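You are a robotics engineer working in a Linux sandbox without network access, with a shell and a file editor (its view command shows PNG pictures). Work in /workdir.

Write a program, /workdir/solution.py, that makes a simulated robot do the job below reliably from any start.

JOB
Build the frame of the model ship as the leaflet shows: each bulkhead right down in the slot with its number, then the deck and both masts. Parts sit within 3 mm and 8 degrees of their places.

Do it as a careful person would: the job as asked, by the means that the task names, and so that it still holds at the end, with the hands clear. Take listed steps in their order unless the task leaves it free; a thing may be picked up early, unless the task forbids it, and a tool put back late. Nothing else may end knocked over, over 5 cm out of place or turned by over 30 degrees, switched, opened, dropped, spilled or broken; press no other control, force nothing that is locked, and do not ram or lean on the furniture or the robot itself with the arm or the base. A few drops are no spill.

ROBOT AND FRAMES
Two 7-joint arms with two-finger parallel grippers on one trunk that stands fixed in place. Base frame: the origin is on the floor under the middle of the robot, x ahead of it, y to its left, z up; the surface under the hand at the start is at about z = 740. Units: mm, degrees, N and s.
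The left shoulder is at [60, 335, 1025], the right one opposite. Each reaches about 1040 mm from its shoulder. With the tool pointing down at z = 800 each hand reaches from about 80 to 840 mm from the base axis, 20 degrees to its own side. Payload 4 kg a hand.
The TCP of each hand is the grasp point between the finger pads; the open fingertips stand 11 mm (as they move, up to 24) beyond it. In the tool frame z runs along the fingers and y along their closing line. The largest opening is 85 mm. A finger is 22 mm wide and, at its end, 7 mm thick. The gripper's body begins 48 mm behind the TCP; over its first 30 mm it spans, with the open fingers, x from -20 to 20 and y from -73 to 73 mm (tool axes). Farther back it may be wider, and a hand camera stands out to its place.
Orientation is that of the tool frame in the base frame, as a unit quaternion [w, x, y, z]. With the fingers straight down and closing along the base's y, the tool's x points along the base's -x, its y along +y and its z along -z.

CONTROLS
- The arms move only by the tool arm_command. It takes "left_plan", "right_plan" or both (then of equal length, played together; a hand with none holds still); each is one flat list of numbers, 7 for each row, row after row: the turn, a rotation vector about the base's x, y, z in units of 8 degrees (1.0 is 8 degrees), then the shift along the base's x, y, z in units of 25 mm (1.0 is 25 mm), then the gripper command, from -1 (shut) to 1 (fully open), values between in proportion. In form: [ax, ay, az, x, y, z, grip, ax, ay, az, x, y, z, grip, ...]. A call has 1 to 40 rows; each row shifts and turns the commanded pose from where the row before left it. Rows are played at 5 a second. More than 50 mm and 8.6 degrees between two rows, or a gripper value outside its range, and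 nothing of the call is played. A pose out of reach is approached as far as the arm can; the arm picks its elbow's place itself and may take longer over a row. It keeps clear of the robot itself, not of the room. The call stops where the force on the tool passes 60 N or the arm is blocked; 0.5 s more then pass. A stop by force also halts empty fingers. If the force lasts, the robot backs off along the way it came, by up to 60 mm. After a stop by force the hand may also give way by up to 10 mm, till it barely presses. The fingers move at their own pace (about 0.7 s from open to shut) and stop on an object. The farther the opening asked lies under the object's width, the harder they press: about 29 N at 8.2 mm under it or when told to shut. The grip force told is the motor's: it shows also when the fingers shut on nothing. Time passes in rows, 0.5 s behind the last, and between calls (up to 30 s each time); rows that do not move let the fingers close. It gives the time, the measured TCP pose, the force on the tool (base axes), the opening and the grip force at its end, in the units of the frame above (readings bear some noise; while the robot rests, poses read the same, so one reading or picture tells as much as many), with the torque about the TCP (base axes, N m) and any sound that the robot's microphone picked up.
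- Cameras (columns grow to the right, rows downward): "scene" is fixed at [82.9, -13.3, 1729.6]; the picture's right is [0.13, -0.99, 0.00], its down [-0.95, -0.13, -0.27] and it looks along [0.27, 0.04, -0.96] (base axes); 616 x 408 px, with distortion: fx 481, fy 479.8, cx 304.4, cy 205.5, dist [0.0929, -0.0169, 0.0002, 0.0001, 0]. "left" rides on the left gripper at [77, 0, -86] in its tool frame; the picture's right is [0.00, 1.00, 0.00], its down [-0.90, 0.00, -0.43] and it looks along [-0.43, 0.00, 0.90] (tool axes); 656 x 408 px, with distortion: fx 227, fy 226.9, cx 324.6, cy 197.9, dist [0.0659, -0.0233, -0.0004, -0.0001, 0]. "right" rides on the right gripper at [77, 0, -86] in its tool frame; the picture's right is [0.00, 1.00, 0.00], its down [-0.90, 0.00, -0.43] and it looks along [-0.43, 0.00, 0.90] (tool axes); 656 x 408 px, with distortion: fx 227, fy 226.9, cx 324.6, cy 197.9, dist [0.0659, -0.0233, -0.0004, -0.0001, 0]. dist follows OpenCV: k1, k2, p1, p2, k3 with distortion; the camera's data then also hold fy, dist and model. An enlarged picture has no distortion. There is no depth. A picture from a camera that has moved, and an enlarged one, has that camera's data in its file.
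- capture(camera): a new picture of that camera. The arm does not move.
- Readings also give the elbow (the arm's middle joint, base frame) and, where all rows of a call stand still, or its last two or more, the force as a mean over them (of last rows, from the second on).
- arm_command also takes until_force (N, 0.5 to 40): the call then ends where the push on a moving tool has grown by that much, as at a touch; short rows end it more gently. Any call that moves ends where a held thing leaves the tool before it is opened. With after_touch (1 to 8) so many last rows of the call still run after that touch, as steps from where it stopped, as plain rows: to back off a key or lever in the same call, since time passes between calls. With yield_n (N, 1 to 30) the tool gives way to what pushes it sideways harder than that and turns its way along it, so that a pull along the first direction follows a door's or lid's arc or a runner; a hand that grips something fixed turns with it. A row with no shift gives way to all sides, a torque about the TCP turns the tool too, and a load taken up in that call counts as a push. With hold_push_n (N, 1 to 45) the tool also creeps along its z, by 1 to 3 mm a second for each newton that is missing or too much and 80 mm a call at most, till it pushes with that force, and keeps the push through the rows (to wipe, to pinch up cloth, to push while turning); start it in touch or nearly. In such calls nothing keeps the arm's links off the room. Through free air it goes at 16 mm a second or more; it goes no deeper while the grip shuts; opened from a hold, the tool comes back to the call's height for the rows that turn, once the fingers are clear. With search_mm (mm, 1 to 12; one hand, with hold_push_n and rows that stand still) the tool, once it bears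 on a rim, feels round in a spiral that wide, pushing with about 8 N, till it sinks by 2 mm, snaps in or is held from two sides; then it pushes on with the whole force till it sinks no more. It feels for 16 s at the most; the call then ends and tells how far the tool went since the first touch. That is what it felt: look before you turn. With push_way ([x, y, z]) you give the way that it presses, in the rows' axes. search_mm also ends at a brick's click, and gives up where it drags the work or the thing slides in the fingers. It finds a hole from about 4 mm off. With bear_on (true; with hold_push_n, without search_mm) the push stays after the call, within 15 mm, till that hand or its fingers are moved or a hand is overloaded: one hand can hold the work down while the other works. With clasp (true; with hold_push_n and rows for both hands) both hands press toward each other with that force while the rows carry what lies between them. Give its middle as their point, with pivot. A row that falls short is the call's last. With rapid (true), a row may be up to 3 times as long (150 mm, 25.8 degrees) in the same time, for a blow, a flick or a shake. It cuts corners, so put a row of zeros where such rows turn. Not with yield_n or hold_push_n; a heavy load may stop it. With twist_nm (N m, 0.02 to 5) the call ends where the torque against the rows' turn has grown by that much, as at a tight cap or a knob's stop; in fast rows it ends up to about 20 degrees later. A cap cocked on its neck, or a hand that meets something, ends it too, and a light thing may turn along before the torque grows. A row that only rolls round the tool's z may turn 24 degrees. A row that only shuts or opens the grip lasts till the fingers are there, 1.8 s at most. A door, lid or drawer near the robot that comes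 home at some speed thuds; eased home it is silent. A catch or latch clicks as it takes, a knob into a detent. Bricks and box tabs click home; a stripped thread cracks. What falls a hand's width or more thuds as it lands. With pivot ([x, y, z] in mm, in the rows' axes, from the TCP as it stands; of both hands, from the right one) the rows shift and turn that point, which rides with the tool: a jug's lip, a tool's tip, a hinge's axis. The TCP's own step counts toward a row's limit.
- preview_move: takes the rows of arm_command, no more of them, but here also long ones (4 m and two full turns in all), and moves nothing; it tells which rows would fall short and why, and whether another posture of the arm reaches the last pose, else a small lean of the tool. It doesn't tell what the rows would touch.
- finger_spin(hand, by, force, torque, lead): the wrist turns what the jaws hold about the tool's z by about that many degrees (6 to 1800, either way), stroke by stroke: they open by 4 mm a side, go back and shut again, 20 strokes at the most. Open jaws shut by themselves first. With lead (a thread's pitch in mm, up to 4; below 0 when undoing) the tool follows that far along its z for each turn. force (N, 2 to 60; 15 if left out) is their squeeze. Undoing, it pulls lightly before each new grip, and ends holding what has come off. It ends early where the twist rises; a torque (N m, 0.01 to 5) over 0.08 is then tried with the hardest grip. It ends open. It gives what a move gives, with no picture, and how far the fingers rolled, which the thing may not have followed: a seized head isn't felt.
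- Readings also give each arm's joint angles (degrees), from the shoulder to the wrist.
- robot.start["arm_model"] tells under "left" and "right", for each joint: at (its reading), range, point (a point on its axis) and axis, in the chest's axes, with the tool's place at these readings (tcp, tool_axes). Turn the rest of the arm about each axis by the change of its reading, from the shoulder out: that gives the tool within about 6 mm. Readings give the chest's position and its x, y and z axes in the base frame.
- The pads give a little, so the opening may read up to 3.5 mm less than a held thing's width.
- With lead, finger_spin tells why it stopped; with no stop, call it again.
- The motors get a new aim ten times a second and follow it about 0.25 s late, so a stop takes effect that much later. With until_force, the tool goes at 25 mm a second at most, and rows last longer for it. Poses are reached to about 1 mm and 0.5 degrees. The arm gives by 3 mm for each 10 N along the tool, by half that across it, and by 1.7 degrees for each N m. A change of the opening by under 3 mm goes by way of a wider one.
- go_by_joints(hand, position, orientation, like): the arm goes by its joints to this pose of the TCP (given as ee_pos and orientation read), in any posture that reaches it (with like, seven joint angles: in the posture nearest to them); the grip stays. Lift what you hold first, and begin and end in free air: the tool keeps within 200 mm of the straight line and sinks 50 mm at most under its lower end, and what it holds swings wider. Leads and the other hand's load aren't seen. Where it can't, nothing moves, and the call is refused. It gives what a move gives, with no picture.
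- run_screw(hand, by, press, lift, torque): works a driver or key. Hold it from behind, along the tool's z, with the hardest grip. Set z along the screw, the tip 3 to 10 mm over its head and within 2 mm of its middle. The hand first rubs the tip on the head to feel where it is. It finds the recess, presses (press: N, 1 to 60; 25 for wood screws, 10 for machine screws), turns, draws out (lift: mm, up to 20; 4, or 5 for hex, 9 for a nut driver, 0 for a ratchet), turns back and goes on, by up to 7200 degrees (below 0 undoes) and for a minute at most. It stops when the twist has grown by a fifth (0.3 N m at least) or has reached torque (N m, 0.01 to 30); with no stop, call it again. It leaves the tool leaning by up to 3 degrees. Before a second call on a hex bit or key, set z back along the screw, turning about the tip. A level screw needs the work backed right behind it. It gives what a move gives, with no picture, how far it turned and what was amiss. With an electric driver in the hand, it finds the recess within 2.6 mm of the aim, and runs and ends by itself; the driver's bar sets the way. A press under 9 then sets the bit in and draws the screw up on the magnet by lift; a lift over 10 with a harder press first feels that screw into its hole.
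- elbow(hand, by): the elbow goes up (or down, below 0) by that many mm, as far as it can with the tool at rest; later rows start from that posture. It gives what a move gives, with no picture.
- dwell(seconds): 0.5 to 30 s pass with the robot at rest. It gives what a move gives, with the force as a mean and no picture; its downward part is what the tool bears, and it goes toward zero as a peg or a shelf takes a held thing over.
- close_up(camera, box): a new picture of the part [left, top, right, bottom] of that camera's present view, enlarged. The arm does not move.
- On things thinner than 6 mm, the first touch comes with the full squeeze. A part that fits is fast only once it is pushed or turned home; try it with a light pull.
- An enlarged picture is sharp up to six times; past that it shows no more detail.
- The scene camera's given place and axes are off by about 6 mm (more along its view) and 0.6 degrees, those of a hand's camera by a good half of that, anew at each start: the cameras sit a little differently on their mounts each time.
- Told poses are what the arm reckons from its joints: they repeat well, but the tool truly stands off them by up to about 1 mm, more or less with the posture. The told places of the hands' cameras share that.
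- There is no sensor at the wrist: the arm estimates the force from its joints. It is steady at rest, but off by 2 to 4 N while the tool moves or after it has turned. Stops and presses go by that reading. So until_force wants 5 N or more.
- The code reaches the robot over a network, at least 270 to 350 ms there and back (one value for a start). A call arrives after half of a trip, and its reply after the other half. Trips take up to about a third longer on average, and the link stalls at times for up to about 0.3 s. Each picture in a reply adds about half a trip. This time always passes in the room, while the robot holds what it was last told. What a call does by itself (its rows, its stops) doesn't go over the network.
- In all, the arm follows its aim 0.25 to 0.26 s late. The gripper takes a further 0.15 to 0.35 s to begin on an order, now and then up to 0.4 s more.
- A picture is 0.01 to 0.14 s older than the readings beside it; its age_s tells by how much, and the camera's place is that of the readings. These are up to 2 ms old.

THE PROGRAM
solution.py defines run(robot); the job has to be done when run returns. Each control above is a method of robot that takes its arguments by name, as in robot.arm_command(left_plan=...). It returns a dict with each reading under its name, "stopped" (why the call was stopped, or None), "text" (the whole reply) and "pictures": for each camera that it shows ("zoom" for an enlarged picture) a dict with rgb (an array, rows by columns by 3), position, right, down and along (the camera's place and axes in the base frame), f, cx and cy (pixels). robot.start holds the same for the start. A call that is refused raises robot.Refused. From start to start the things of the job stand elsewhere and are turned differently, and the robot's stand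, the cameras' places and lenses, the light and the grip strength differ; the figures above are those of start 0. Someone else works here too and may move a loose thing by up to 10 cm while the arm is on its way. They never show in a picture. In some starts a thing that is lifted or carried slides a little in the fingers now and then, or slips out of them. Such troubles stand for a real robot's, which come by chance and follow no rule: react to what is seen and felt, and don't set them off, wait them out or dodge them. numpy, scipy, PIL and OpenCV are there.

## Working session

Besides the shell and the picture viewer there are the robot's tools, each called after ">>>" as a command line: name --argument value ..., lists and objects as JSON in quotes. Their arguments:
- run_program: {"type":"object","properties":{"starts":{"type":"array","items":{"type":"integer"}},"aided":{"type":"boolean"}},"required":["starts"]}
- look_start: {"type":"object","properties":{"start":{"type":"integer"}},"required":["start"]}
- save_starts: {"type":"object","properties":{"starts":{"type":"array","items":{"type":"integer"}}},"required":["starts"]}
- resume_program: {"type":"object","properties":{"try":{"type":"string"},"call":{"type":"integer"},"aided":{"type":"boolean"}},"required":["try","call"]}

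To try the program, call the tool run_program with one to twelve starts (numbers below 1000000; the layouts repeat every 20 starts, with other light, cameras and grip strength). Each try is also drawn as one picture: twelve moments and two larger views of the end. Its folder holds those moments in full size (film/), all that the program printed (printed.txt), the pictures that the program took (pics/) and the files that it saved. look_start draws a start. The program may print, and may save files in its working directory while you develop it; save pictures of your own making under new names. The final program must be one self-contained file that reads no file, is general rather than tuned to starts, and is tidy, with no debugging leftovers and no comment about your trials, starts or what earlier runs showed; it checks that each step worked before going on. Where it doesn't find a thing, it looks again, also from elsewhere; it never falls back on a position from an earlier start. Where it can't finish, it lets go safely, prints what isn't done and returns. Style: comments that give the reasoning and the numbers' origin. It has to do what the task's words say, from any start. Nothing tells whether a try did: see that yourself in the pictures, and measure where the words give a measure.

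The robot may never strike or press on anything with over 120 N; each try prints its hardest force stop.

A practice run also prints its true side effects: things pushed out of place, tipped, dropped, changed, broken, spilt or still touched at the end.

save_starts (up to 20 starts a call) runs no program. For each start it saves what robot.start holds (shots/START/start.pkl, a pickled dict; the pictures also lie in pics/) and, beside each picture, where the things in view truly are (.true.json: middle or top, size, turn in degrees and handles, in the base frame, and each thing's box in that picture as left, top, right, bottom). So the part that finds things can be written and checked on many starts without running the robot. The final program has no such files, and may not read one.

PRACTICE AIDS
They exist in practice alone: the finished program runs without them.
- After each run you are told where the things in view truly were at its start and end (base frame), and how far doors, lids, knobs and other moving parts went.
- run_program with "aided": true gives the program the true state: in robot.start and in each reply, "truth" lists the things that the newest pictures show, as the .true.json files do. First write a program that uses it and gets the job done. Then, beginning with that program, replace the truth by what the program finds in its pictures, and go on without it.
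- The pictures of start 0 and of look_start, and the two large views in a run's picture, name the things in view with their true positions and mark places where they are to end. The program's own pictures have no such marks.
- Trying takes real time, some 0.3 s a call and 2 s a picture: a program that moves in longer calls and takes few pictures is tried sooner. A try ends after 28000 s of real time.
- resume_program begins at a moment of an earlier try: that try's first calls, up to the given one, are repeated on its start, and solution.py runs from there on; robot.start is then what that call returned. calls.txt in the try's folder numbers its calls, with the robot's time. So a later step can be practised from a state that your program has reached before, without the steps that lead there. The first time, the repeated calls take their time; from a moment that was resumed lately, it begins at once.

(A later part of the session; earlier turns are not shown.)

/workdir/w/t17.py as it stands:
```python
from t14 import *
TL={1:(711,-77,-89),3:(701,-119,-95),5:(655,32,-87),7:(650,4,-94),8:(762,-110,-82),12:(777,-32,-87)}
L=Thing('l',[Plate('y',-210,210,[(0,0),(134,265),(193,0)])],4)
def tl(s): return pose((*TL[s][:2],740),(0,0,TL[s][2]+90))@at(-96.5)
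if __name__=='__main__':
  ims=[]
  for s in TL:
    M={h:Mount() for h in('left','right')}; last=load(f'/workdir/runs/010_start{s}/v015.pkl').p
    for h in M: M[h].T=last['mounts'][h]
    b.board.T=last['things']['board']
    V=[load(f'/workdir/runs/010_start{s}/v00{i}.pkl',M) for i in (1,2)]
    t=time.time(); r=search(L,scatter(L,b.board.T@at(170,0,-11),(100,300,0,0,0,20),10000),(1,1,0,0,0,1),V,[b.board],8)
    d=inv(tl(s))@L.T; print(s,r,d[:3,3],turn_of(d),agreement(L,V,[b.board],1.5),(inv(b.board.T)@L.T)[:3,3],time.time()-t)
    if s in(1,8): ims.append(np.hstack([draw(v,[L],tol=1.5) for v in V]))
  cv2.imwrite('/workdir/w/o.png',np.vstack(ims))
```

```bash
cd /workdir; cat w/src/4_hand.py; sed -n 1,330p w/src/5_job.py
```

```text
# ---------------------------------------------------------------------------------------------
# The hands
# ---------------------------------------------------------------------------------------------

TOUCH = 8  # N; safely above the 2 to 4 N by which the force reading errs in motion
POSTURE = (-25, 22, -50, 88, 17, 78, 155)  # joint angles: elbow up and out, the wrist free to turn
UPPER_ARM, FOREARM, WRIST = 421, 314, 310  # from joint to joint and on to the TCP, by the arm model
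SPAN = (260, 705)  # shoulder to wrist: the elbow allows 243 to 735, and lifting takes some of that


class Setback(Exception):
    """A step did not work out; the piece in question is taken up afresh."""


class Hand:
    def __init__(self, robot, name, readings):
        self.robot, self.name, self.readings = robot, name, readings
        self.side = 1 if name == "left" else -1
        self.shoulder = np.array([60, self.side * 335, 1025])
        self.other, self.divide = None, 0  # divide: the y at which the other hand's side begins
        self.aim, self.opening = self.T, self.width
        self.piece = self.grip = None
        self.lens = robot.start["pictures"][name]
        self.camera, self.mount = inv(self.T) @ camera_pose(self.lens), Mount()

    @property
    def T(self):
        w, x, y, z = self.readings[self.name + "_orientation"]
        turn = np.degrees(Rotation.from_quat([x, y, z, w]).as_rotvec())
        return pose(self.readings[self.name + "_ee_pos"], turn)

    @property
    def width(self):
        return self.readings[self.name + "_grip_width"]

    @property
    def touching(self):
        return norm(self.readings[self.name + "_wrist_force"]) > TOUCH

    def upright(self, x, y, z, heading=0):
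        return at(x, y, z) @ turned(z=self.side * heading) @ DOWN

    def heading(self, tool):
        """The tool's turn about the vertical. From the working posture the wrist can turn nearly
        all the way round in the sense counted here, but only some 25 degrees against it."""
        quat = Rotation.from_matrix((tool @ DOWN)[..., :3, :3]).as_quat()
        return (self.side * np.degrees(2 * np.arctan2(quat[..., 2], quat[..., 3])) + 35) % 360 - 35

    def strain(self, tools):
        """How awkward tool poses are: leaning, far round, or on the other hand's side. It is
        infinite where elbow or wrist would come near their stops, or the arm near the other."""
        lean, heading = np.degrees(np.arccos(np.clip(-tools[..., 2, 2], -1, 1))), self.heading(tools)
        wrist = tools[..., :3, 3] - WRIST * tools[..., :3, 2]
        across = np.maximum(self.side * (self.divide - wrist[..., 1]), 0)
        x, y, z = np.moveaxis(wrist - self.shoulder, -1, 0)
        span, bearing = np.sqrt(x * x + y * y + z * z), np.arctan2(y, x)
        # The forearm's direction with the elbow up, by the law of cosines.
        dip = np.arccos(np.clip((FOREARM ** 2 + span ** 2 - UPPER_ARM ** 2) / (2 * FOREARM * span), -1, 1))
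        slope = np.arcsin(z / span) - dip
        forearm = np.stack([np.cos(slope) * np.cos(bearing), np.cos(slope) * np.sin(bearing), np.sin(slope)], -1)
        bent = (forearm * tools[..., :3, 2]).sum(-1) < np.cos(np.radians(105))
        able = (span > SPAN[0]) & (span < SPAN[1]) & (x > 80) & ~bent & (across < 230)
        able &= (lean < 65) & (heading > -20) & (heading < 310)
        return np.where(able, lean + abs(heading) / 8 + across / 5, np.inf)

    def within_reach(self, tool):
        """The pose moved level, toward the shoulder or away, as far as is needed to reach it."""
        arm = apply(tool, (0, 0, -WRIST)) - self.shoulder
        wanted = np.clip(norm(arm[:2]), SPAN[0] - 30, np.sqrt(SPAN[1] ** 2 - arm[2] ** 2))
        return at(*arm[:2] * (wanted / norm(arm[:2]) - 1)) @ tool

    def is_wound_up(self):
        """Whether the arm has strayed from the working posture, as it may after leaning far."""
        return abs(np.subtract(self.readings[self.name + "_joint angles"], POSTURE))[:6].max() > 50

    def unwind(self):
        """Takes up the working posture, high enough for any swing on the way."""
        self.move(at(z=max(0, 1120 - self.T[2, 3])) @ self.aim)
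        # Where the robot knows no way there, the arm works on in the posture that it has.
        with contextlib.suppress(self.robot.Refused):
            self.readings.update(self.robot.go_by_joints(
                hand=self.name, position=[420, self.side * 260, 1120], orientation=[0, 0, 1, 0],
                like=list(POSTURE)))
        self.aim = self.T

    def rows(self, poses, step, swing):
        """Straight lines through these poses, in rows of at most step mm and swing degrees."""
        rows, last = [], self.aim
        for tool in poses:
            turn, shift = turn_of(tool @ inv(last)), tool[:3, 3] - last[:3, 3]
            count = int(max(norm(shift) / step, norm(turn) / swing)) + 1
            rows += [[*(turn / count / 8), *(shift / count / 25), min(self.opening / 42.5 - 1, 1)]] * count
            last = tool
        return np.array(rows)

    def can_follow(self, poses):
        plan = {self.name + "_plan": self.rows(poses, 200, 45).ravel().tolist()}
        return "fall short" not in self.robot.preview_move(**plan)["text"]

    def move(self, *poses, step=45, opening=None, **feel):
        """Goes through these poses. Tells whether it got to the last one."""
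        if opening is not None:
            self.opening = opening
        rows = self.rows(poses, step, 8.3)
        for first in range(0, len(rows), 40):
            plan = {self.name + "_plan": rows[first:first + 40].ravel().tolist()}
            self.readings.update(self.robot.arm_command(**plan, **feel))
            if self.readings["stopped"]:
                break
        # Rows add to the commanded pose, which isn't told. In free air the reading stands within
        # 1 mm of it and only nudges the reckoning. An arm that is merely pushed aside keeps its
        # command; one that was stopped, or ran out of reach, starts anew from where it is.
        miss, stopped = inv(poses[-1]) @ self.T, self.readings["stopped"]
        arrived = not stopped and norm(miss[:3, 3]) < 3 and norm(turn_of(miss)) < 2
        if self.touching and not stopped:
            self.aim = poses[-1]
        else:
            self.aim = poses[-1] @ pose(0.3 * miss[:3, 3], 0.3 * turn_of(miss)) if arrived else self.T
        self.check_hold()
        return arrived

    def check_hold(self):
        if self.piece:
            self.piece.T = self.T @ inv(self.grip.T)
            if self.width < 1:
                self.piece.lose()
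                self.piece = None
                raise Setback("it slipped out of the fingers")

    def fingers(self, opening):
        self.move(self.aim, opening=opening)

    def look(self, point, radius):
        """An enlarged picture of what lies within radius of the point."""
        x, y, depth = apply(inv(self.T @ self.camera), point)
        lens, depth = self.lens, max(depth, 20)
        size = np.array(np.shape(lens["rgb"])[1::-1])
        half = size / 2 * np.clip(radius * lens["f"] / depth / (size[1] / 2), 1 / 6, 1)
        middle = np.array([x, y]) * lens["f"] / depth + (lens["cx"], lens["cy"])
        middle = np.clip(middle, half, size - half)
        reply = self.robot.close_up(camera=self.name, box=[int(v) for v in (*(middle - half), *(middle + half))])
        self.readings.update(reply)
        return View(reply["pictures"]["zoom"], self.mount, [gripper(h.T, h.width) for h in (self, self.other)])


# ---------------------------------------------------------------------------------------------
# The job
# ---------------------------------------------------------------------------------------------

TABLE = 740  # rough height of the surface; the pictures then give the true one
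SEEN = 0.62  # share of edges borne out: 0.75 to 0.9 for a right pose, about 0.3 for a wrong one
SURE = 0.7   # the same for the best of a search, which may match wood figure or print by chance
ALLOWED = 3  # mm, and in proportion 8 degrees: the job's tolerance
GOOD = 1.8   # mm; a piece that seems farther off than this is set again
FIRST = operator.itemgetter(0)
CREEP = (1, 1, 0.3, 0.03, 0.03, 0.2)  # the board lies loose on the table and may shift a little


class Builder:
    def __init__(self, robot):
        readings = dict(robot.start)
        self.robot = robot
        self.hands = left, right = [Hand(robot, name, readings) for name in ("left", "right")]
        left.other, right.other = right, left
        self.board, self.leaflet = make_board(), make_leaflet()
        self.table = Thing("table", [box(-900, 900, -900, 900, -99, -BOARD_THICKNESS)], 1000)
        self.bulkheads = [make_bulkhead(n) for n in BULKHEADS]
        self.deck, self.masts = make_deck(), [make_mast(name) for name in MASTS]
        self.pieces = [*self.bulkheads, self.deck, *self.masts]
        self.done = set()

    @property
    def things(self):
        return [thing for thing in (self.board, self.leaflet, *self.pieces) if thing.T is not None]

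    @property
    def resting(self):
        return [thing for thing in self.things if thing not in [hand.piece for hand in self.hands]]

    @property
    def holder(self):
        return next((hand for hand in self.hands if hand.piece), None)

    def nearer_hand(self, point):
        return self.hands[int(point[1] < self.board.T[1, 3])]

    # ----- Moving about -----

    def is_free(self, shape, piece=None):
        """Whether the shape keeps clear of everything but the piece."""
        obstacles = (*self.resting, self.table.placed(self.board.T))
        return not any(shape.overlaps(thing) for thing in obstacles if thing is not piece)

    def relief(self):
        """A function that tells the height of all that stands within some 30 mm of given points."""
        def cells(points):
            return tuple(np.clip(points[:, :2] // 10 + 100, 0, 199).astype(int).T)

        heights = np.full((200, 200), self.board.T[2, 3])
        for thing in self.resting:
            np.maximum.at(heights, cells(thing.cloud), thing.cloud[:, 2])
        heights = cv2.dilate(heights, np.ones((7, 7)))
        return lambda points: heights[cells(points)]

    def safe_height(self, hand, tools, gap):
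        """The TCP's height at which hand and load, going through these poses, clear all by gap."""
        relief = self.relief()
        shape = gripper_shape(round(hand.width), 0).points
        if hand.piece:
            shape = np.vstack([shape, apply(inv(hand.grip.T), hand.piece.points)])
        heights = []
        for a, b in zip(tools, tools[1:]):
            for share in np.linspace(0, 1, 25):
                tool = pose(share * (b - a)[:3, 3]) @ a @ pose(turn=share * turn_of(inv(a) @ b))
                points = apply(tool, shape)
                heights.append(tool[2, 3] + (relief(points) - points[:, 2]).max())
        return max(heights) + gap

    def route(self, hand, goal):
        """Up, across and down. A load gets room enough to slide the length of a pad."""
        across = [hand.aim, goal]
        headings = hand.heading(np.array(across))
        if np.ptp(headings) > 120:  # the short way round might pass the wrist's stop
            across.insert(1, hand.upright(*(hand.aim + goal)[:3, 3] / 2, headings.mean()))
        height = self.safe_height(hand, across, 50 if hand.piece else 20)
        way = [hand.aim] + [at(z=max(0, height - tool[2, 3])) @ tool for tool in across] + [goal]
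        return [b for a, b in zip(way, way[1:]) if not np.allclose(a, b, atol=0.01)] or [goal]

    def travel(self, hand, goal, opening=None):
        """Where the arm runs into a joint's stop, it tries again from the working posture."""
        for fresh in (False, True):
            if fresh:
                hand.unwind()
            if hand.move(*self.route(hand, goal), step=40 if hand.piece else 48, opening=opening):
                return
            if hand.touching or hand.readings["stopped"]:
                break
            if norm(hand.T[:3, 3] - goal[:3, 3]) < 10 and hand.move(goal):
                return
        raise Setback(f"the {hand.name} hand did not get to where it was sent")

    def station(self, hand, tool, opening=None):
        """Takes a hand to about this pose: higher where things stand in the way."""
        tool = hand.within_reach(tool)
        lift = max(0, self.safe_height(hand, [tool, tool], 25) - tool[2, 3])
        self.travel(hand, at(z=lift) @ tool, opening)

    def park(self, hand):
        rest = hand.upright(420, hand.divide + hand.side * 390, TABLE + 240, 20)
        if hand.is_wound_up():
            hand.unwind()
        if norm(rest[:3, 3] - hand.T[:3, 3]) > 10:
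            self.travel(hand, rest)

    # ----- Finding things -----

    def fit_with_board(self, free, views, tolerance):
        """Fits the board along with these; whatever rests on it goes where it goes."""
        before = self.board.T
        fit({self.board: CREEP, **free}, views, self.things, tolerance)
        self.ride_along(before, free)

    def ride_along(self, before, but=()):
        for thing in self.resting:
            if thing in self.pieces and thing not in but:
                thing.T = self.board.T @ inv(before) @ thing.T

    def find_board(self):
        """Searches the whole table from above, from further viewpoints if need be."""
        before = self.board.T
        for hand in self.hands:
            hand.unwind()
        for x, y, z in ((420, 260, 1120), (320, 200, 1200), (480, 330, 1200)):
            for hand in self.hands:
                hand.move(hand.upright(x, hand.side * y, z), opening=0 if hand.piece else 85)
            views = [hand.look((x, 0, TABLE), 1000) for hand in self.hands]
            middle = at(500, 0, TABLE + BOARD_THICKNESS)
            guesses = scatter(self.board, middle, (280, 280, 15, 0, 0, 45), 60000)
            search(self.board, guesses, (1, 1, 1, 0, 0, 1), views, [], 12)
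            unsure = {view: (3, 3, 3, 0.4, 0.4, 0.4) for view in views}
            fit({self.board: (5, 5, 5, 0.03, 0.03, 1), **unsure}, views, [], 4)
            # The loose pieces hide some of the board, so less of it is asked for.
            if agreement(self.board, views, [], 1) > 0.5:
                if before is not None:
                    self.ride_along(before)
                for hand in self.hands:
                    hand.divide = self.board.T[1, 3]
                return self.find_leaflet(views)
        self.board.T = before
        raise Setback("the board with the keel was not found")

    def find_leaflet(self, views):
        """It stands close behind the board, where the hands have to keep clear of it."""
        behind = self.board.T @ at(190, 0, -BOARD_THICKNESS)
        guesses = scatter(self.leaflet, behind, (120, 300, 0, 0, 0, 25), 20000)
        search(self.leaflet, guesses, (1, 1, 0, 0, 0, 1), views, [self.board], 8)
        if agreement(self.leaflet, views, [self.board], 2) < 0.4:
            self.leaflet.T = None

    def board_stands(self, views):
        """Whether the pictures show the board where it was. If not, it is found anew."""
        if agreement(self.board, views, self.things) > 0.5:
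            return True
        self.find_board()
        return False

    def calibrate(self):
        """Finds how the cameras sit by seeing the keel from four sides with each of them, and
        tells from the same round which piece stands where: no two have the same outline."""
        views = []
        for hand in self.hands:
            s = hand.side
            stations = [(at(-60, s * 40, 140) @ turned(y=-30) @ DOWN, (0, s * 50, 50), 90),
                        (hand.upright(30, s * 60, 150), (0, s * 50, 50), 90),
                        (hand.upright(-30, s * 60, 150, 170), (0, s * 50, 50), 90),
                        (hand.upright(-50, s * 130, 160, 90), (0, s * 70, 50), 90),
                        (hand.upright(-40, s * 268, 190, 20), (-70, s * 268, 50), 125),
                        (hand.upright(-120, s * 280, 210, 20), (-120, s * 240, 50), 125)]
            for tool, point, radius in stations:
                self.station(hand, self.board.T @ tool)
                views.append(hand.look(apply(self.board.T, point), radius))
            self.park(hand)
        # The task gives the mounts' errors as some 3 mm and 0.35 degrees.
        free = {hand.mount: (3, 3, 3, 0.4, 0.4, 0.4) for hand in self.hands}
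        for tolerance in (6, 3, 1.5):
            fit({self.board: (5, 5, 5, 0.03, 0.03, 1), **free}, views, [], tolerance)
        if agreement(self.board, views, []) < SEEN:
            raise Setback("the views of the keel do not agree")
        rate = rater(views, [self.board])
        for kind in (self.bulkheads, [self.deck], self.masts):
            stands = self.board.T @ kind[0].stands
            match = [rate(piece, stands, 0.7) for piece in kind]
            for piece, index in zip(kind, linear_sum_assignment(match, maximize=True)[1]):
                piece.T = stands[index]

    def locate(self, piece, views, doubt, spread):
        """Measures a piece together with the board. Where it isn't about as expected (doubt), it
        is searched for within spread. Tells whether it was made out."""
        expected = piece.T
        self.fit_with_board({piece: doubt}, views, 2)
        first, share = piece.T, agreement(piece, views, self.things)
        if share < 0.75:
            search(piece, scatter(piece, expected, spread, 20000), spread, views, self.things, 2.5)
            self.fit_with_board({piece: doubt}, views, 1)
            if agreement(piece, views, self.things) < max(share, SURE):
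                piece.T = first
        if agreement(piece, views, self.things) < SEEN:
            piece.T = expected
            return False
        if piece in self.masts:
            # A mast's turn about its own axis can't be seen, so its x is laid along the keel's x
            # or, when it is far from upright, downward.
            wanted = self.board.T[:3, 0] if piece.T[2, 2] > 0.9 else np.array([0, 0, -1])
            x, y, _ = wanted @ piece.T[:3, :3]
            piece.T = piece.T @ turned(z=np.degrees(np.arctan2(y, x)))
        return True

    def see_resting(self, piece, views):
        return self.locate(piece, views, (2,) * 6, (10, 10, 10, 8, 8, 8))

    def see_held(self, hand):
        """Measures the piece in the hand. It slides in the plane of the pads; a second, wider look
        also allows for its having tilted between them."""
        piece = hand.piece
        for margin, play in ((25, 3), (60, 25)):
            views = [h.look(piece.centre - (0, 0, 20), min(piece.radius, 95) + margin) for h in (hand.other, hand)]
            hand.check_hold()
            across = abs(hand.grip.T[:3, 1])
            slides = np.r_[across < 0.95, across > 0.3]
            if self.locate(piece, views, np.where(slides, 3, 0.5), np.where(slides, 55, np.repeat((3, play), 3))):
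                hand.grip.T = inv(piece.T) @ hand.T
                return views
        raise Setback("it could not be made out in the hand")

    def inspect(self, piece):
        """Two close views of a resting piece: from the side, then from where it will be taken."""
        hand, grip = next(self.ways_to_take(piece), (None, None))
        if hand:
            tool = piece.T @ grip.T
            above = hand.upright(*tool[:3, 3] + (0, 0, 65), hand.heading(tool))
        else:
            hand = self.nearer_hand(piece.centre)
            above = hand.upright(*piece.centre + (0, 0, 100))
        self.park(hand.other)
        views = []
        # Sideways along the fingers' closing line: toward the robot, or else to the hand's side.
        aside = min((above @ at(0, y, -25) for y in (85, -85)), key=lambda T: T[0, 3] - hand.side * T[1, 3] / 2)
        for tool in (aside, above):
            self.station(hand, tool, 60)
            views.append(hand.look(piece.centre, min(piece.radius + 15, 120)))
        seen = self.see_resting(piece, views)
        return self.board_stands(views) and seen

    def look_round(self, spot):
        """Views of a spot from four sides, from high enough to pass over anything of the kit."""
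        hand = self.nearer_hand(spot)
        self.park(hand.other)
        s, views = hand.side, []
        for tool in (hand.upright(0, s * 130, 190), at(-70, 0, 190) @ turned(y=-25) @ DOWN,
                     hand.upright(0, -s * 110, 190), hand.upright(0, 0, 190, 170)):
            self.station(hand, at(*spot) @ tool, 85)
            views.append(hand.look(spot + (0, 0, 20), 135))
        return views

    def resting_guesses(self, piece, middle, half, count):
        """Poses in which the piece may have come to rest in a square: half of them about flat, the
        others turned anyhow; on the ground, or as high up as what stands there."""
        turns = pose(turn=np.degrees(Rotation.from_quat(RANDOM.normal(size=(count, 4))).as_rotvec()))
        spins = pose(turn=RANDOM.uniform(-180, 180, (count // 2, 1)) * (0, 0, 1))
        tilts = pose(turn=RANDOM.normal(size=(count // 2, 3)) * (10, 10, 0))
        turns[:count // 2] = tilts @ spins @ RANDOM.choice(piece.lying, count // 2)
        places = middle + RANDOM.uniform(-half, half, (count, 3)) * (1, 1, 0)
        places[:, 2] += (self.relief()(places) - middle[2]) * RANDOM.uniform(-0.3, 1, count).clip(0)
        places[:, 2] -= (turns[:, 2, :3] @ (piece.points[::10] - piece.middle).T).min(1) + 4
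        return pose(places) @ turns @ pose(-piece.middle)

    def pick_out(self, piece, spot, views):
        """Searches the views for the piece: in the slots, and square by square around the spot."""
        others = self.things
        self.fit_with_board({}, views, 2)
        for view in views:
            view.ignore(others, {self.leaflet} & set(others))
        slots = scatter(piece, self.board.T @ [piece.place, *piece.stands], (8, 8, 20, 20, 20, 5), 4000)
        squares = (self.resting_guesses(piece, spot + (x, y, 0), 50, 60000)
                   for x, y in itertools.product((-100, 0, 100), repeat=2))

        def surplus(T, chance):
            return np.dot((1, -chance), borne_out(piece.placed(T), views, others))

        found = []
        for guesses in itertools.chain([slots], squares):
            search(piece, guesses, (1,) * 6, views, others, max(5, piece.radius / 13))
            self.fit_with_board({piece: (3,) * 6}, views, 2)
            # Clutter bears out up to a third of any outline; a piece shows 200 mm and more beyond.
            beyond = surplus(piece.T, 0.35)
            if beyond.min() > 0 and beyond.sum() > 150:
                found.append(piece.T)
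        if piece is self.deck:  # its outline is the same either way up; only the cabin tells
            found += [T @ pose((0, 0, 3), (0, 180, 0)) for T in found]
        piece.T = max(found, key=lambda T: surplus(T, 0.45).sum(), default=None)
        return piece.T is not None

    def hunt(self, piece):
        """Searches around where the piece was last seen, then all over the board and beside it."""
        piece.lose()
        last = np.r_[piece.last_seen[:2], self.board.T[2, 3]]
        spots = apply(self.board.T, list(itertools.product((-190, -60, 70), range(-400, 401, 200), [0])))
        for spot in [last, *sorted(spots, key=lambda spot: norm(spot - last))]:
            if self.pick_out(piece, spot, self.look_round(spot)) and self.inspect(piece):
                return True
            piece.T = None
        return False

    def find(self, piece):
        if piece.T is not None and (self.inspect(piece) or self.inspect(piece)):
            return True
        return self.hunt(piece)

    # ----- Choosing grips -----

    def offset(self, piece):
        """The piece's pose relative to its place, for the nearest of its equal turns."""
        options = inv(self.board.T @ piece.place) @ piece.T @ piece.twins
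        return options[norm(turn_of(options), axis=1).argmin()]

    def misfit(self, piece):
        """How far the piece is off its place, in mm; 8 degrees count as 3 mm."""
        offset = self.offset(piece)
        return max(norm(offset[:3, 3]), norm(apply(offset, piece.middle) - piece.middle),
                   norm(turn_of(offset)) * ALLOWED / 8)

    def seat_for(self, hand, piece, grip):
        """The handiest tool pose that has the piece in its place with this grip, or None."""
        tools = self.board.T @ piece.place @ piece.twins @ grip.T
        strain = hand.strain(tools)
```

```bash
cd /workdir; sed -n 330,700p w/src/5_job.py
```

```text
        strain = hand.strain(tools)
        if grip is hand.grip:  # no turning to and fro between two that are about as good
            strain += norm(turn_of(inv(hand.aim) @ tools), axis=1) / 20
        for tool in tools[np.argsort(strain)[:np.isfinite(strain).sum()]]:
            # The gripper's boxes are generous; a hold that is a little off is given that benefit.
            if self.is_free(gripper(tool, grip.width, -1.5 if grip is hand.grip else 0), piece):
                return tool
        return None

    def ways_to_pass(self, hand, piece, held, passes):
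        """Grips by which the other hand can take the piece over and, with so many more changes of
        hand, set it in; each with the piece's pose for it, in which both hands lean alike."""
        tools = np.array([grip.T for grip in piece.grips])
        both, between = tools[:, :3, 2] + held.T[:3, 2], tools[:, :3, 2] - held.T[:3, 2]
        options = []
        # The tools stand between 55 and 125 degrees apart.
        for i in np.flatnonzero(abs(tools[:, :3, 2] @ held.T[:3, 2]) < 0.58):
            turn = Rotation.align_vectors([(0, 0, -1), (0, hand.side, 0)], [both[i], between[i]])[0]
            place = (430, hand.divide / 2, self.board.T[2, 3] + 150 + piece.radius)
            meeting = pose(place, np.degrees(turn.as_rotvec())) @ pose(-piece.middle)
            strain = hand.strain(meeting @ held.T) + hand.other.strain(meeting @ tools[i])
            if strain < np.inf:
                options.append((strain / 2 + self.seat_strain(hand.other, piece, piece.grips[i]), i, meeting))
        for _, i, meeting in sorted(options):
            grip = piece.grips[i]
            pairs = [(gripper(a.T, a.width), gripper(b.T @ at(z=-back), b.opening, 2))
                     for back in (0, 15, 30) for a, b in ((held, grip), (grip, held))]
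            if not any(a.overlaps(b) for a, b in pairs) and self.leads_home(hand.other, piece, grip, passes):
                yield grip, meeting

    def seat_strain(self, hand, piece, grip):
        return grip.rank + min(hand.strain(self.board.T @ piece.place @ piece.twins @ grip.T).min(), 150)

    def leads_home(self, hand, piece, grip, passes):
        """Whether the piece, held so, can be set in after that many changes of hand."""
        if passes:
            return any(self.ways_to_pass(hand, piece, grip, passes - 1))
        return self.seat_for(hand, piece, grip) is not None

    def ways_to_take(self, piece):
        """Hands and grips for which there is room: fewest changes of hand and least strain first."""
        @functools.lru_cache(None)
        def has_room(grip):
            tool = piece.T @ grip.T
            return self.is_free(gripper(tool, grip.width), piece) and all(
                self.is_free(gripper(tool @ at(z=-back), grip.opening, 1), piece) for back in (0, 25, 50))

        tools = piece.T @ np.array([grip.T for grip in piece.grips])
        options = [(strain + self.seat_strain(hand, piece, grip), hand, grip) for hand in self.hands
                   for strain, grip in zip(hand.strain(tools), piece.grips) if strain < np.inf]
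        options.sort(key=FIRST)
        for passes, most in enumerate((None, 12, 4)):  # planning ahead is slow, so only for the best
            for _, hand, grip in itertools.islice((o for o in options if has_room(o[2])), most):
                if self.leads_home(hand, piece, grip, passes):
                    yield hand, grip

    # ----- Making room -----

    def room_around(self, piece, T):
        """A mark from 0 to 6 for how well the fingers would get at the piece at this pose, once it
        has dropped flat if it can."""
        ups = np.array([s * turn[2, :3] for turn in piece.lying for s in (1, -1)]) @ T[:3, :3].T
        tilt = Rotation.align_vectors([(0, 0, 1)], [ups[ups[:, 2].argmax()]])[0]
        middle = apply(T, piece.middle)
        flat = pose(middle, np.degrees(tilt.as_rotvec())) @ pose(-middle) @ T
        flat = at(z=self.board.T[2, 3] + 1.5 - apply(flat, piece.points)[:, 2].min()) @ flat
        if self.is_free(piece.placed(flat), piece):
            T = flat
        grip = min(piece.grips, key=lambda grip: grip.rank + 1000 * (T[2] @ grip.T[:, 2]))
        tool = T @ grip.T
        tool = at(z=apply(T, piece.middle)[2] - apply(tool, (0, 0, tip_length(grip.opening)))[2]) @ tool
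        trials = ((45, 0), (25, 0), (10, 0), (0, 1), (0, 4), (0, 8))  # mm higher, mm stouter
        free = (self.is_free(gripper(at(z=up) @ tool, grip.opening, margin), piece) for up, margin in trials)
        return sum(itertools.takewhile(bool, free))

    def imagine_push(self, hand, piece, start, bearing):
        """Thinks through a level push with the shut fingers, in steps of 3 mm, for as long as hand
        and piece meet nothing else. Yields the poses of the tool and the piece."""
        if not self.is_free(gripper(start, 0, 1.5)) or hand.strain(start) == np.inf:
            return
        step = apply(turned(z=bearing), (0, 3, 0))
        tool, pushed = start, piece.placed(at(z=2) @ piece.T)
        for _ in range(36):
            tool = pose(step) @ tool
            touched = gripper(tool, 0).within(pushed.cloud - (0, 0, 3))
            if len(touched):
                # The touched point goes along, and the piece swings round it like a plate whose
                # friction acts at half its radius.
                point = touched.mean(0)
                lever = (point - pushed.centre)[:2]
                swing = np.degrees(cross2(lever, step) / (lever @ lever + piece.radius ** 2 / 4))
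                pushed.T = pose(point + step, (0, 0, swing)) @ pose(-point) @ pushed.T
            if not (self.is_free(gripper(tool, 0, 1), piece) and self.is_free(pushed, piece)):
                return
            if len(touched):
                yield tool, pushed.T

    def rate_pushes(self, hand, piece, trials):
        """Yields a mark for each push (the fingertips' pose and a bearing) that moves the piece,
        with the best place to end it. Beyond room for the fingers, it counts that the piece gets
        away from where it is, onto open ground, and not within 30 mm of the board's rim."""
        relief = self.relief()

        def mark(T):
            points = apply(T, piece.points)
            outside = abs(apply(inv(self.board.T), points.mean(0)) - self.board.middle) - self.board.half
            crowding = relief(points).mean() - self.board.T[2, 3] + 2 * max(*outside[:2] + 30, 0)
            return self.room_around(piece, T) + (min(norm(points - piece.cloud, axis=1).mean(), 40) - crowding) / 40

        for tips, bearing in trials:
            stops = list(self.imagine_push(hand, piece, tips @ at(z=-tip_length(0)), bearing))[:1:-4]
            if stops:
                yield max(((mark(T), tips, bearing, end) for end, T in stops), key=FIRST)

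    def plan_pushes(self, hand, piece):
        """Pushes as mark, start and end, the best first: random ones, then variations of the best."""
        def at_random():
            for bearing in RANDOM.uniform(0, 360, 20000):
                before = apply(turned(z=bearing), RANDOM.uniform((0, -22, -4), (0, -10, 0)))
                turn = turned(*RANDOM.normal(0, 12, 2)) @ turned(z=bearing + 90 * RANDOM.integers(4)) @ DOWN
                yield pose(RANDOM.choice(piece.cloud) + before) @ turn, bearing

        pushes = list(itertools.islice(self.rate_pushes(hand, piece, at_random()), 80))
        for _ in range(3):
            varied = [(tips @ pose(RANDOM.normal(0, (3, 3, 1)), RANDOM.normal(0, 5, 3)), RANDOM.normal(bearing, 8))
                      for _, tips, bearing, _ in sorted(pushes, key=FIRST)[-6:] * 15]
            pushes += self.rate_pushes(hand, piece, varied)
        best = sorted(pushes, key=FIRST)[:-20:-1]
        return [(mark, tips @ at(z=-tip_length(0)), end) for mark, tips, _, end in best]

    def nudge(self, piece, least_mark):
        """Pushes a piece that lies too tight for the fingers to where there is more room."""
        hand = self.nearer_hand(piece.centre)
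        self.park(hand.other)
        for mark, start, end in self.plan_pushes(hand, piece):
            if mark > least_mark and hand.can_follow([*self.route(hand, start @ at(z=-40)), start, end]):
                self.travel(hand, start @ at(z=-40), 0)
                hand.move(start, step=5, until_force=TOUCH)
                short = hand.T[2, 3] - start[2, 3]
                if short < 3:
                    hand.move(at(z=max(short, 0)) @ end, step=5, until_force=TOUCH)
                back = (start - end)[:3, 3]
                clear = pose(2 * back / norm(back)) @ hand.aim
                hand.move(clear, clear @ at(z=-50), step=15)
                piece.lose()
                return True
        return False

    # ----- Taking and setting in -----

    def is_under(self, shape, others):
        """Whether any of the others is in the way of the shape's going straight up."""
        swept = (shape.cloud + np.arange(3, 100, 2.5)[:, None, None] * (0, 0, 1)).reshape(-1, 3)
        return any(len(other.within(swept)) for other in others if other.T is not None)

    def way_out(self, piece, grip):
        """The shortest level shift that takes the held piece out from under the others."""
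        for length, bearing in [(0, 0), *itertools.product(range(10, 70, 10), range(0, 360, 20))]:
            slide = [pose(apply(turned(z=bearing), (x, 0, 4))) for x in range(length + 1)[::5]]
            if all(self.is_free(shape, piece) for T in slide[1:]
                   for shape in (piece.placed(T @ piece.T), gripper(T @ piece.T @ grip.T, grip.width))):
                if not self.is_under(piece.placed(slide[-1] @ piece.T), set(self.pieces) - {piece}):
                    return slide[-1]
        return at(z=4)

    def take(self, piece):
        """Takes the piece up. Returns False where the fingers cannot get at it."""
        for hand, grip in itertools.islice(self.ways_to_take(piece), 12):
            tool = piece.T @ grip.T
            self.park(hand.other)
            if hand.can_follow([*self.route(hand, tool @ at(z=-50)), tool]):
                piece.taken_from, out = piece.T, self.way_out(piece, grip)
                self.travel(hand, tool @ at(z=-50), grip.opening)
                self.close_on(hand, piece, grip)
                self.lift(hand, out)
                return True
        return False

    def lift(self, hand, out):
        """No piece weighs even 1 N: what resists being lifted is put back rather than forced."""
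        start = hand.aim
        hand.move(at(z=4) @ start, out @ start, at(z=40) @ out @ start, step=5, until_force=TOUCH)
        if hand.readings["stopped"] or hand.touching:
            hand.move(start, step=5, until_force=TOUCH * 3)
            self.let_go(hand, hand.grip)
            raise Setback("it is caught on something")

    def close_on(self, hand, piece, grip):
        tool = piece.T @ grip.T
        hand.move(tool, step=5, until_force=TOUCH)
        arrived = norm(hand.T[:3, 3] - tool[:3, 3]) < 4
        if arrived:
            hand.fingers(0)
        if not arrived or abs(hand.width - grip.width) > min(3.5, grip.width / 2):
            grip.rank += 20  # so that another one is tried next
            self.let_go(hand, grip)
            raise Setback("the fingers did not get hold of it")
        hand.piece, hand.grip = piece, copy.copy(grip)

    def let_go(self, hand, grip):
        hand.piece = None
        hand.fingers(grip.opening)
        hand.move(hand.aim @ at(z=-50), step=20)

    def hand_over(self, hand):
        """Passes the piece to the other hand, which takes it by a better grip."""
        piece, taker = hand.piece, hand.other
        for _ in range(3):
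            ways = itertools.chain(*(self.ways_to_pass(hand, piece, hand.grip, passes) for passes in (0, 1)))
            grip, meeting = next(ways, (None, None))
            if not grip:
                break
            self.park(taker)
            self.travel(hand, meeting @ hand.grip.T)
            self.travel(taker, meeting @ grip.T @ at(z=-100), grip.opening)
            self.see_held(hand)
            off = inv(meeting) @ piece.T @ piece.twins
            twin = norm(turn_of(off), axis=1).argmin()
            if norm(apply(off[twin], piece.points) - piece.points, axis=1).mean() < 4:
                piece.T = piece.T @ piece.twins[twin]
                taker.move(piece.T @ grip.T @ at(z=-55), step=20)
                self.close_on(taker, piece, grip)
                self.let_go(hand, hand.grip)
                hand.move(hand.aim @ at(z=-50))
                return
        raise Setback("the other hand cannot take it over")

    def watch(self, hand, tool, heights):
        """Brings the other hand to where it sees piece and keel and is in the way of neither."""
        piece, watcher = hand.piece, hand.other
        swept = [shape for z in heights for shape in (
            gripper(at(z=z) @ tool, hand.grip.opening), piece.placed(at(z=z) @ tool @ inv(hand.grip.T)))]
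        for x, y in ((-20, 150), (-110, 150), (-20, 220), (-110, 260)):
            place = at(x, piece.place[1, 3] + watcher.side * y, 150)
            station = self.board.T @ place @ turned(x=-30 * watcher.side) @ DOWN
            if not any(gripper(station @ at(z=20), 10, 20).overlaps(shape) for shape in swept):
                break
        self.station(watcher, station, 10)

    def set_in(self, hand):
        """Carries the held piece over its place, lines it up by sight and lowers it by touch. It is
        only let go once it is seen to be down: a piece left jammed on the rim would fall off.
        Returns False, still holding it, where this grip won't do."""
        piece, placed = hand.piece, False
        hover = piece.entry + 9
        for _ in range(12):
            tool = self.seat_for(hand, piece, hand.grip)
            off = self.offset(piece)
            height, sideways, tilt = off[2, 3], norm(off[:2, 3]), norm(turn_of(off))
            if placed and self.misfit(piece) < ALLOWED:
                self.let_go(hand, hand.grip)
                return True
            if tool is None:
                break
            if not placed or norm(turn_of(inv(tool) @ hand.aim)) > 15:
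                self.park(hand.other)
                self.travel(hand, at(z=hover + 50) @ tool)
                self.watch(hand, tool, range(0, hover + 60, 10))
            elif abs(height - hover) < 4 and sideways < 2.5 and tilt < 2.5:
                hand.move(at(z=hover) @ tool, at(z=-5) @ tool, step=5, until_force=TOUCH)
            else:
                rise = at(z=max(0, hover - height)) @ hand.aim
                hand.move(rise, at(z=max(hover, height)) @ tool, at(z=hover) @ tool, step=20)
            placed = self.board_stands(self.see_held(hand))
        return False

    def bring_home(self):
        for attempt in range(5):
            try:
                if self.set_in(self.holder):
                    return
                self.hand_over(self.holder)
            except Setback:
                if not self.holder or attempt > 1:
                    raise
        raise Setback("it would not go down into its place")

    def put_down(self, hand):
        """Lowers the held piece where it was taken from, till it touches, and lets it go."""
        tool = hand.piece.taken_from @ hand.grip.T
        if hand.strain(tool) > 60:
            tool = hand.upright(*tool[:3, 3] + (0, 0, 40))
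        self.park(hand.other)
        self.station(hand, tool)
        hand.move(at(z=-200) @ hand.aim, step=5, until_force=TOUCH)
        self.let_go(hand, hand.grip)

    def install(self, piece, least_mark):
        """Finds, takes and sets in the piece until it is seen to sit right. Returns what kept it
        from that, or None."""
        good = GOOD
        for _ in range(7):
            try:
                if self.holder:
                    self.put_down(self.holder)
                if not self.find(piece):
                    return "it was not found"
                if self.misfit(piece) < good:
                    return None
                if self.misfit(piece) < ALLOWED:
                    good = ALLOWED  # one more try at doing it better is enough
                if self.is_under(piece.placed(self.board.T @ piece.place), set(self.pieces) - {piece, *self.done}):
                    return "another piece lies in its way"
                if self.take(piece):
                    self.bring_home()
                    views = [hand.look(piece.centre, min(piece.radius + 15, 120)) for hand in self.hands]
                    if self.see_resting(piece, views) and self.misfit(piece) < good:
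                        return None
                elif self.misfit(piece) < ALLOWED:
                    return None
                elif not self.nudge(piece, least_mark):
                    return "there is no room for the fingers around it"
            except Setback as reason:
                print(f"{piece.name}: {reason}")
        return "too many setbacks"

    def review(self, pieces):
        """Looks the ship over from both ends; what no longer sits right is no longer done."""
        views = []
        for hand in self.hands:
            self.park(hand)
        for hand in self.hands:
            self.station(hand, self.board.T @ hand.upright(-20, hand.side * 170, 150))
            views += [hand.look(apply(self.board.T, (0, hand.side * y, z)), radius)
                      for y, z, radius in ((100, 60, 80), (10, 100, 110))]
        for piece in pieces:
            if piece in self.done and not (self.see_resting(piece, views) and self.misfit(piece) < ALLOWED):
                self.done.remove(piece)

    def complete(self, stage):
        """Installs these pieces in up to three rounds. One that is hemmed in may be easy to get at
        once the others are out of the racks, so at first it is only pushed if that frees it."""
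        for least_mark in (4, -np.inf, -np.inf):
            for piece in stage:
                hindrance = None if piece in self.done else self.install(piece, least_mark)
                if hindrance:
                    print(f"{piece.name}: {hindrance}")
                else:
                    self.done.add(piece)
            self.review(stage)
            if self.done.issuperset(stage):
                return
        raise Setback("the next step has to wait for what is missing")

    def build(self):
        self.find_board()
        self.calibrate()
        for stage in (self.bulkheads, [self.deck], self.masts):
            self.complete(stage)

    def withdraw(self):
        """Sets down what is still held, right where it is, and raises both hands."""
        for hand in self.hands:
            if hand.piece:
                hand.piece = None
                hand.move(at(z=-400) @ hand.aim, step=10, until_force=TOUCH)
                self.let_go(hand, hand.grip)
        for hand in self.hands:
            hand.unwind()


def run(robot):
    builder = Builder(robot)
    try:
        builder.build()
    except (Setback, robot.Refused) as reason:
        print(f"Stopped: {reason}")
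    builder.withdraw()
    left = [piece.name for piece in builder.pieces if piece not in builder.done]
    print("Not done: " + ", ".join(left) if left else "The ship's frame is built.")
```

```bash
cd /workdir; cat w/t29.py w/mk.sh w/hooks.py w/drop.py w/lg.sh w/ed.py
```

```text
from t22 import *
import re
# nominal mast locates with the new measure
for d in sorted(glob.glob('/workdir/runs/013_start*'))[int(sys.argv[1])::2]:
    out=[]
    for l in open(d+'/log.txt'):
        m=re.match(r'\S+ LOC (\w+ mast) \[(.*?)\] OK.*off \[(.*?)\]',l)
        if not m: continue
        V=[load(f'{d}/v{i:03d}.pkl') for i in eval('['+m.group(2)+']')]
        for t in (b.board,b.leaflet,*b.pieces): t.T=V[-1].p['things'].get(t.name)
        p=[q for q in b.masts if q.name==m.group(1)][0]; o=np.array(m.group(3).split(),float)
        p.T=b.board.T@p.place@pose(o[:3],o[3:])
        b.fit_with_board({p:(2,)*6},V,2); q=inv(b.board.T@p.place)@p.T; out.append((agreement(p,V,b.things),norm(q[:2,3]-o[:2]),q[2,3]-o[2]))
    print(d[-3:],'shaft',np.array(out)[:,0],'\n    collar',np.array(out)[:,1],'\n    dz',np.array(out)[:,2])
#!/bin/bash
# usage: mk.sh [extra dev files]; "final" builds the clean file
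cd /workdir; cat w/src/[1-9]*.py > w/main.py
if [ "$1" = final ]; then cp w/main.py solution.py; else cat w/main.py w/hooks.py "$@" > solution.py; fi
python3 -c "import solution" && wc -l solution.py


# ===================== DEV HOOKS =====================
import pickle as _pk, traceback as _tb, time as _tm
np.set_printoptions(precision=1,suppress=True,linewidth=200)
_S={'n':0,'b':None,'log':None,'truth':None}
def _L(*a):
    b=_S['b']; t=b.hands[0].readings.get('t') if b and hasattr(b,'hands') else 0
    _pr(t,*a,file=_S['log'],flush=True)
import builtins as _bi
_pr=_bi.print
_said=[]
def print(*a):
    _L('SAY',*a)
    if a not in _said and len(_said)<8 or a[0][:3] in('Not','The','Sto','Tra'): _pr(*a)
    _said.append(a)
def _p6(T): return np.r_[T[:3,3],turn_of(T)]
def _rel(T):
    b=_S['b']; return T if b.board.T is None else inv(b.board.T)@T
def _tr(piece):
    T=_S['b'].hands[0].readings.get('truth') or []
    for t in T:
        if t['name']==piece.name or (t['name']=='bulkhead' and piece.name[:4]=='bulk' and t['size'][1]==BULKHEADS[int(piece.name[-1])][0]):
            return f"TRUE d={piece.centre-t['centre']} tilt {t['tilt']} yaw {t['yaw']}"
    return ''
def _wrap(cls,name,after=None,before=None):
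    f=getattr(cls,name,None)
    if f is None: return
    def g(self,*a,**k):
        if before: before(self,*a,**k)
        try: r=f(self,*a,**k)
        except Exception as e:
            _L('  EXC in',name,repr(e))
            if name=='move': after(self,None,*a,**k)
            raise
        if after: after(self,r,*a,**k)
        return r
    setattr(cls,name,g)
def _mv(h,r,*poses,**k):
    R=h.readings; T=_rel(poses[-1]); m=inv(poses[-1])@h.T
    ex=[x[:120] for x in R['text'].split('\n') if not x.startswith(('left_','right_','t:','chest','truth','left joints','right joints')) and 'as was asked' not in x and 'rows' not in x[:5]]
    _L('  mv',h.name[0],T[:3,3],'hd',int(h.heading(poses[-1])),'z',np.round(T[:3,2]*100).astype(int),'ok' if r else 'SHORT',h.T[:3,3]-poses[-1][:3,3],round(norm(turn_of(m)),1),'F',R[h.name+'_wrist_force'],'w',h.width,np.round(R[h.name+'_joint angles']).astype(int),'UF' if 'until_force' in k else '',ex or '')
_wrap(Hand,'move',_mv)
_vi=View.__init__
def _vinit(self,picture,mount,hands):
    _vi(self,picture,mount,hands); b=_S['b']; _S['n']+=1; self.id=_S['n']
    R=b.hands[0].readings
    p=dict(picture); p['rgb']=cv2.imencode('.png',np.asarray(p['rgb']))[1]
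    p.update(cam=next((h.name for h in b.hands if h.mount is mount),'scene'),state={k:v for k,v in R.items() if k not in('pictures','arm_model','truth')},truth=R.get('truth'),
             mounts={h.name:h.mount.T for h in b.hands},things={t.name:t.T for t in b.things})
    _pk.dump(p,open(f'v{self.id:03d}.pkl','wb'))
View.__init__=_vinit
def _loc(b,r,piece,views,*a,**k):
    _L('LOC',piece.name,[v.id for v in views],'OK' if r else 'FAIL','agr',[round(float(agreement(piece,[v],b.things)),2) for v in views],'brd',round(float(agreement(b.board,views,b.things)),2),'off',_p6(b.offset(piece)),'misfit',round(b.misfit(piece),1),'B',_p6(b.board.T)[[0,1,2,5]],_tr(piece))
_wrap(Builder,'locate',_loc)
for _n in('install','take','set_in','put_down','find_board','calibrate','hunt','hand_over','inspect','review','nudge'):
    _wrap(Builder,_n,before=(lambda n:lambda b,*a,**k:_L('==',n,*[getattr(x,'name','') for x in a]))(_n))
_wrap(Builder,'close_on',before=lambda b,h,p,g:_L('== close_on',h.name,'tips',apply(g.T,(0,0,tip_length(g.width))),'z',g.T[:3,2],g.width,round(g.rank)))
_wrap(Builder,'calibrate',lambda b,r:_L('CAL',_p6(b.board.T),[_p6(h.mount.T) for h in b.hands],[_rel(p.T)[:2,3].round().astype(int).tolist() for p in b.pieces]))
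_wrap(Builder,'__init__',before=lambda b,r:_S.update(b=b))
def _pk_after(b,r,piece,spot,views):
    if not r:
        _L('PICK',piece.name,r,[v.id for v in views],apply(inv(b.board.T),spot),_tr(piece.placed(b.board.T@pose(-piece.middle))))
        return _pk.dump(dict(name=piece.name,ids=[v.id for v in views],spot=spot,T=None,ok=r),open(f'hunt{views[0].id:03d}.pkl','wb'))
    _L('PICK',piece.name,r,[v.id for v in views],'at',apply(inv(b.board.T),piece.centre),'agr',round(agreement(piece,views,b.things),2),'ny',round(piece.T[2,1],2),_tr(piece))
    _pk.dump(dict(name=piece.name,ids=[v.id for v in views],spot=spot,T=piece.T,ok=r),open(f'hunt{views[0].id:03d}.pkl','wb'))
_wrap(Builder,'pick_out',_pk_after)
_srch=search
def search(thing,guesses,*a,**k):
    t=_tm.process_time(); r=_srch(thing,guesses,*a,**k); np.size(guesses)//16==20000 and _L('  search',thing.name); return r
_run=run
def run(robot):
    _S['log']=open('log.txt','w')
    try: _run(robot)
    except Exception: _L(_tb.format_exc()); print(_tb.format_exc()[-400:])
    _L('END cpu',round(_tm.process_time()),'views',_S['n'])


# ===================== DEV: deliberate drops =====================
import os as _os
_rng=np.random.default_rng(); _dropped={}
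_P={'b':0.0,'d':1,'s':1,'t':1}; _N={'b':1,'d':2,'s':2,'t':2}
_close=Builder.close_on
def _close_drop(b,hand,piece,grip):
    _close(b,hand,piece,grip)
    if hand.other.piece or _dropped.get(piece.name,0)>=_N[piece.name[0]]: return
    _dropped[piece.name]=_dropped.get(piece.name,0)+1
    if _rng.random()>_P[piece.name[0]]: return
    tool=b.seat_for(hand,piece,hand.grip)
    if tool is None: return
    a0=hand.aim; up=at(z=45)@a0; r1=hand.rows([up],15,8.3); hand.aim=up
    r2=hand.rows(b.route(hand,at(z=piece.entry+59)@tool),40,8.3); hand.aim=a0
    rows=np.vstack([r1,r2,np.zeros((3,7))]); rows[:,6]=-1
    k=_rng.integers(0 if piece.name[0]=='b' else 4,len(rows)-3); rows[k:,6]=(grip.width+6)/42.5-1; rows=rows[:k+3]
    if len(rows)>40: return
    hand.readings.update(b.robot.arm_command(**{hand.name+'_plan':rows.ravel().tolist()})); hand.aim=hand.T
    _L('DROP',piece.name,'row',k,'of',len(r1)+len(r2),_rel(hand.T)[:3,3])
    piece.T=hand.T@inv(hand.grip.T)
    hand.move(at(z=50)@hand.aim,opening=grip.width+6); hand.fingers(0)
Builder.close_on=_close_drop
#!/bin/bash
for d in "$@"; do echo $d; grep -E "SAY|PICK|FAIL|END|DROP|== (hand_over|nudge|put_down|find_board)" /workdir/runs/$d/log.txt | grep -v slipped| cut -c1-140 | awk '{k=$2" "$3" "$4" "$5; if($2=="DROP") delete c; c[k]++; if(c[k]<=2) print}'; done
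G='/workdir/w/src/1_geom.py'; K='/workdir/w/src/2_kit.py'; S='/workdir/w/src/3_see.py'; H='/workdir/w/src/4_hand.py'; J='/workdir/w/src/5_job.py'
def sub(path, old, new):
    s=open(path).read(); assert s.count(old)==1,(path,old,s.count(old)); open(path,'w').write(s.replace(old,new))
def between(path, a, b, new):
    s=open(path).read(); assert s.count(a)==1,(a,s.count(a)); i=s.index(a); j=s.index(b,i+1); open(path,'w').write(s[:i]+new+s[j:])
```

```bash
cd /workdir; grep -E "LOC tall mast" runs/013_start104/log.txt | cut -c1-200; cat w/mv.py; cat w/t22.py | head -40
```

```text
462.4 LOC tall mast [123, 124] OK agr [0.79, 0.77] brd 0.91 off [-177.7  177.4  -50.6    0.3   -0.    -0. ] misfit 256.2 B [491.7  51.2 751.4  -0.1] 
478.1 LOC tall mast [125, 126] OK agr [0.9, 0.8] brd 0.83 off [-1.1 -0.3 90.8  0.3 -0.1 -0. ] misfit 90.8 B [492.1  50.7 751.3  -0. ] 
481.2 LOC tall mast [127, 128] OK agr [0.82, 0.7] brd 0.84 off [-0.1  0.5 42.4  0.3 -0.1 -0. ] misfit 42.4 B [492.3  50.5 751.1  -0. ] 
485.7 LOC tall mast [129, 130] OK agr [0.8, 0.58] brd 0.85 off [ 0.1 -0.2  4.2  0.1  0.   0. ] misfit 4.2 B [492.3  50.5 751.1  -0. ] 
488.6 LOC tall mast [131, 132] OK agr [0.82, 0.68] brd 0.85 off [-0.7  0.7 39.9  0.  -0.  -0. ] misfit 39.9 B [492.3  50.2 751.   -0. ] 
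493.0 LOC tall mast [133, 134] OK agr [0.8, 0.59] brd 0.86 off [-0.2  0.1  3.1  0.3  0.2  0. ] misfit 3.1 B [492.2  50.6 751.   -0. ] 
495.9 LOC tall mast [135, 136] OK agr [0.83, 0.65] brd 0.84 off [-1.  -0.1 39.9 -0.1  0.3 -0. ] misfit 39.9 B [492.3  50.4 751.   -0. ] 
500.4 LOC tall mast [137, 138] OK agr [0.8, 0.58] brd 0.83 off [-0.4 -0.3  3.1  0.1  0.   0. ] misfit 3.2 B [492.4  50.5 750.9  -0. ] 
503.4 LOC tall mast [139, 140] OK agr [0.83, 0.65] brd 0.86 off [ 0.6 -0.  40.4 -0.2 -0.2  0. ] misfit 40.4 B [492.3  50.5 751.   -0. ] 
507.9 LOC tall mast [141, 142] OK agr [0.85, 0.7] brd 0.86 off [ 0.1 -0.2  0.7  0.2  0.   0. ] misfit 0.8 B [492.3  50.4 750.9  -0. ] 
512.8 LOC tall mast [143, 144] OK agr [0.8, 0.87] brd 0.86 off [-0.2 -0.7  0.3  0.  -0.  -0. ] misfit 0.8 B [492.3  50.6 750.9  -0. ] 
525.1 LOC tall mast [145, 146, 147, 148] OK agr [0.73, 0.85, 0.0, 0.77] brd 0.84 off [ 0.  -0.2  0.1  0.   0.1  0. ] misfit 0.3 B [492.5  49.9 750.9  -0. ] 
# mv.py RUNDIR cols scale ids... : montage of saved views
import sys,pickle,cv2,numpy as np
d,cols,sc=sys.argv[1],int(sys.argv[2]),float(sys.argv[3]); ims=[]
for i in sys.argv[4:]:
    p=pickle.load(open(f'/workdir/runs/{d}/v{int(i):03d}.pkl','rb')); im=cv2.imdecode(p['rgb'],1)[:,:,::-1]
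    im=cv2.resize(im,(int(656*sc),int(408*sc)),interpolation=cv2.INTER_AREA); cv2.putText(im,i,(2,14),0,.5,(0,255,255),1); ims.append(im)
while len(ims)%cols: ims.append(ims[0]*0)
cv2.imwrite('/workdir/w/o.png',np.vstack([np.hstack(ims[i:i+cols]) for i in range(0,len(ims),cols)]))
from t17 import *
cv2.setNumThreads(1)
def case3(f):
    H,V,p=case(f)
    b.leaflet.T=V[0].p['things'].get('leaflet') if 'leaflet' in V[0].p['things'] else tl(int(f.split('start')[1].split('/')[0]))
    p.T=None
    if 'truth' in H: c=H['truth']['centre']
    else:
        c=None
        for v in V:
            if v.p['truth'] is None: c=apply(H['T'],p.middle); break
            t=truth(v,p.name) if p not in b.bulkheads else truth(v,'bulkhead',BULKHEADS[int(p.name[-1])][0])
            if t: c=t['centre']
    return H,V,p,None if c is None else np.array(c)
if __name__=='__main__':
  part,pat,kind=int(sys.argv[1]),sys.argv[2],sys.argv[3]
  F=[];cnt={}
  for f in sorted(glob.glob(f'/workdir/runs/{pat}/hunt*.pkl')):
    n=pickle.load(open(f,'rb'))['name']; k=(f.rsplit('/',1)[0],n); cnt[k]=cnt.get(k,0)+1
    if kind in n and cnt[k]<=int(sys.argv[4]): F.append(f)
  for f in F[part::2]:
    H,V,p,c=case3(f); t=time.time()
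    if c is None: c=np.zeros(3)
    ok=b.pick_out(p,H['spot'],V)
    R=[(round(r),round(float(a),2),round(norm(apply(T,p.middle)-c))) for r,a,T in sorted(b.found,key=lambda x:-x[0])]
    print(f[-18:-4],p.name,'in' if abs(c-H['spot'])[:2].max()<150 else 'out',(c-H['spot'])[:2].round(),'none' if not ok else 'OK ' if norm(p.centre-c)<3 else 'BAD','true',[r for r in R if r[2]<4][:1],sum(r[2]<4 for r in R),'false',[r for r in R if r[2]>=4][:2],'maxagr',max([r for r in R if r[2]>=4]+[(0,0)],key=lambda r:r[1]),round(time.time()-t),flush=True)
```

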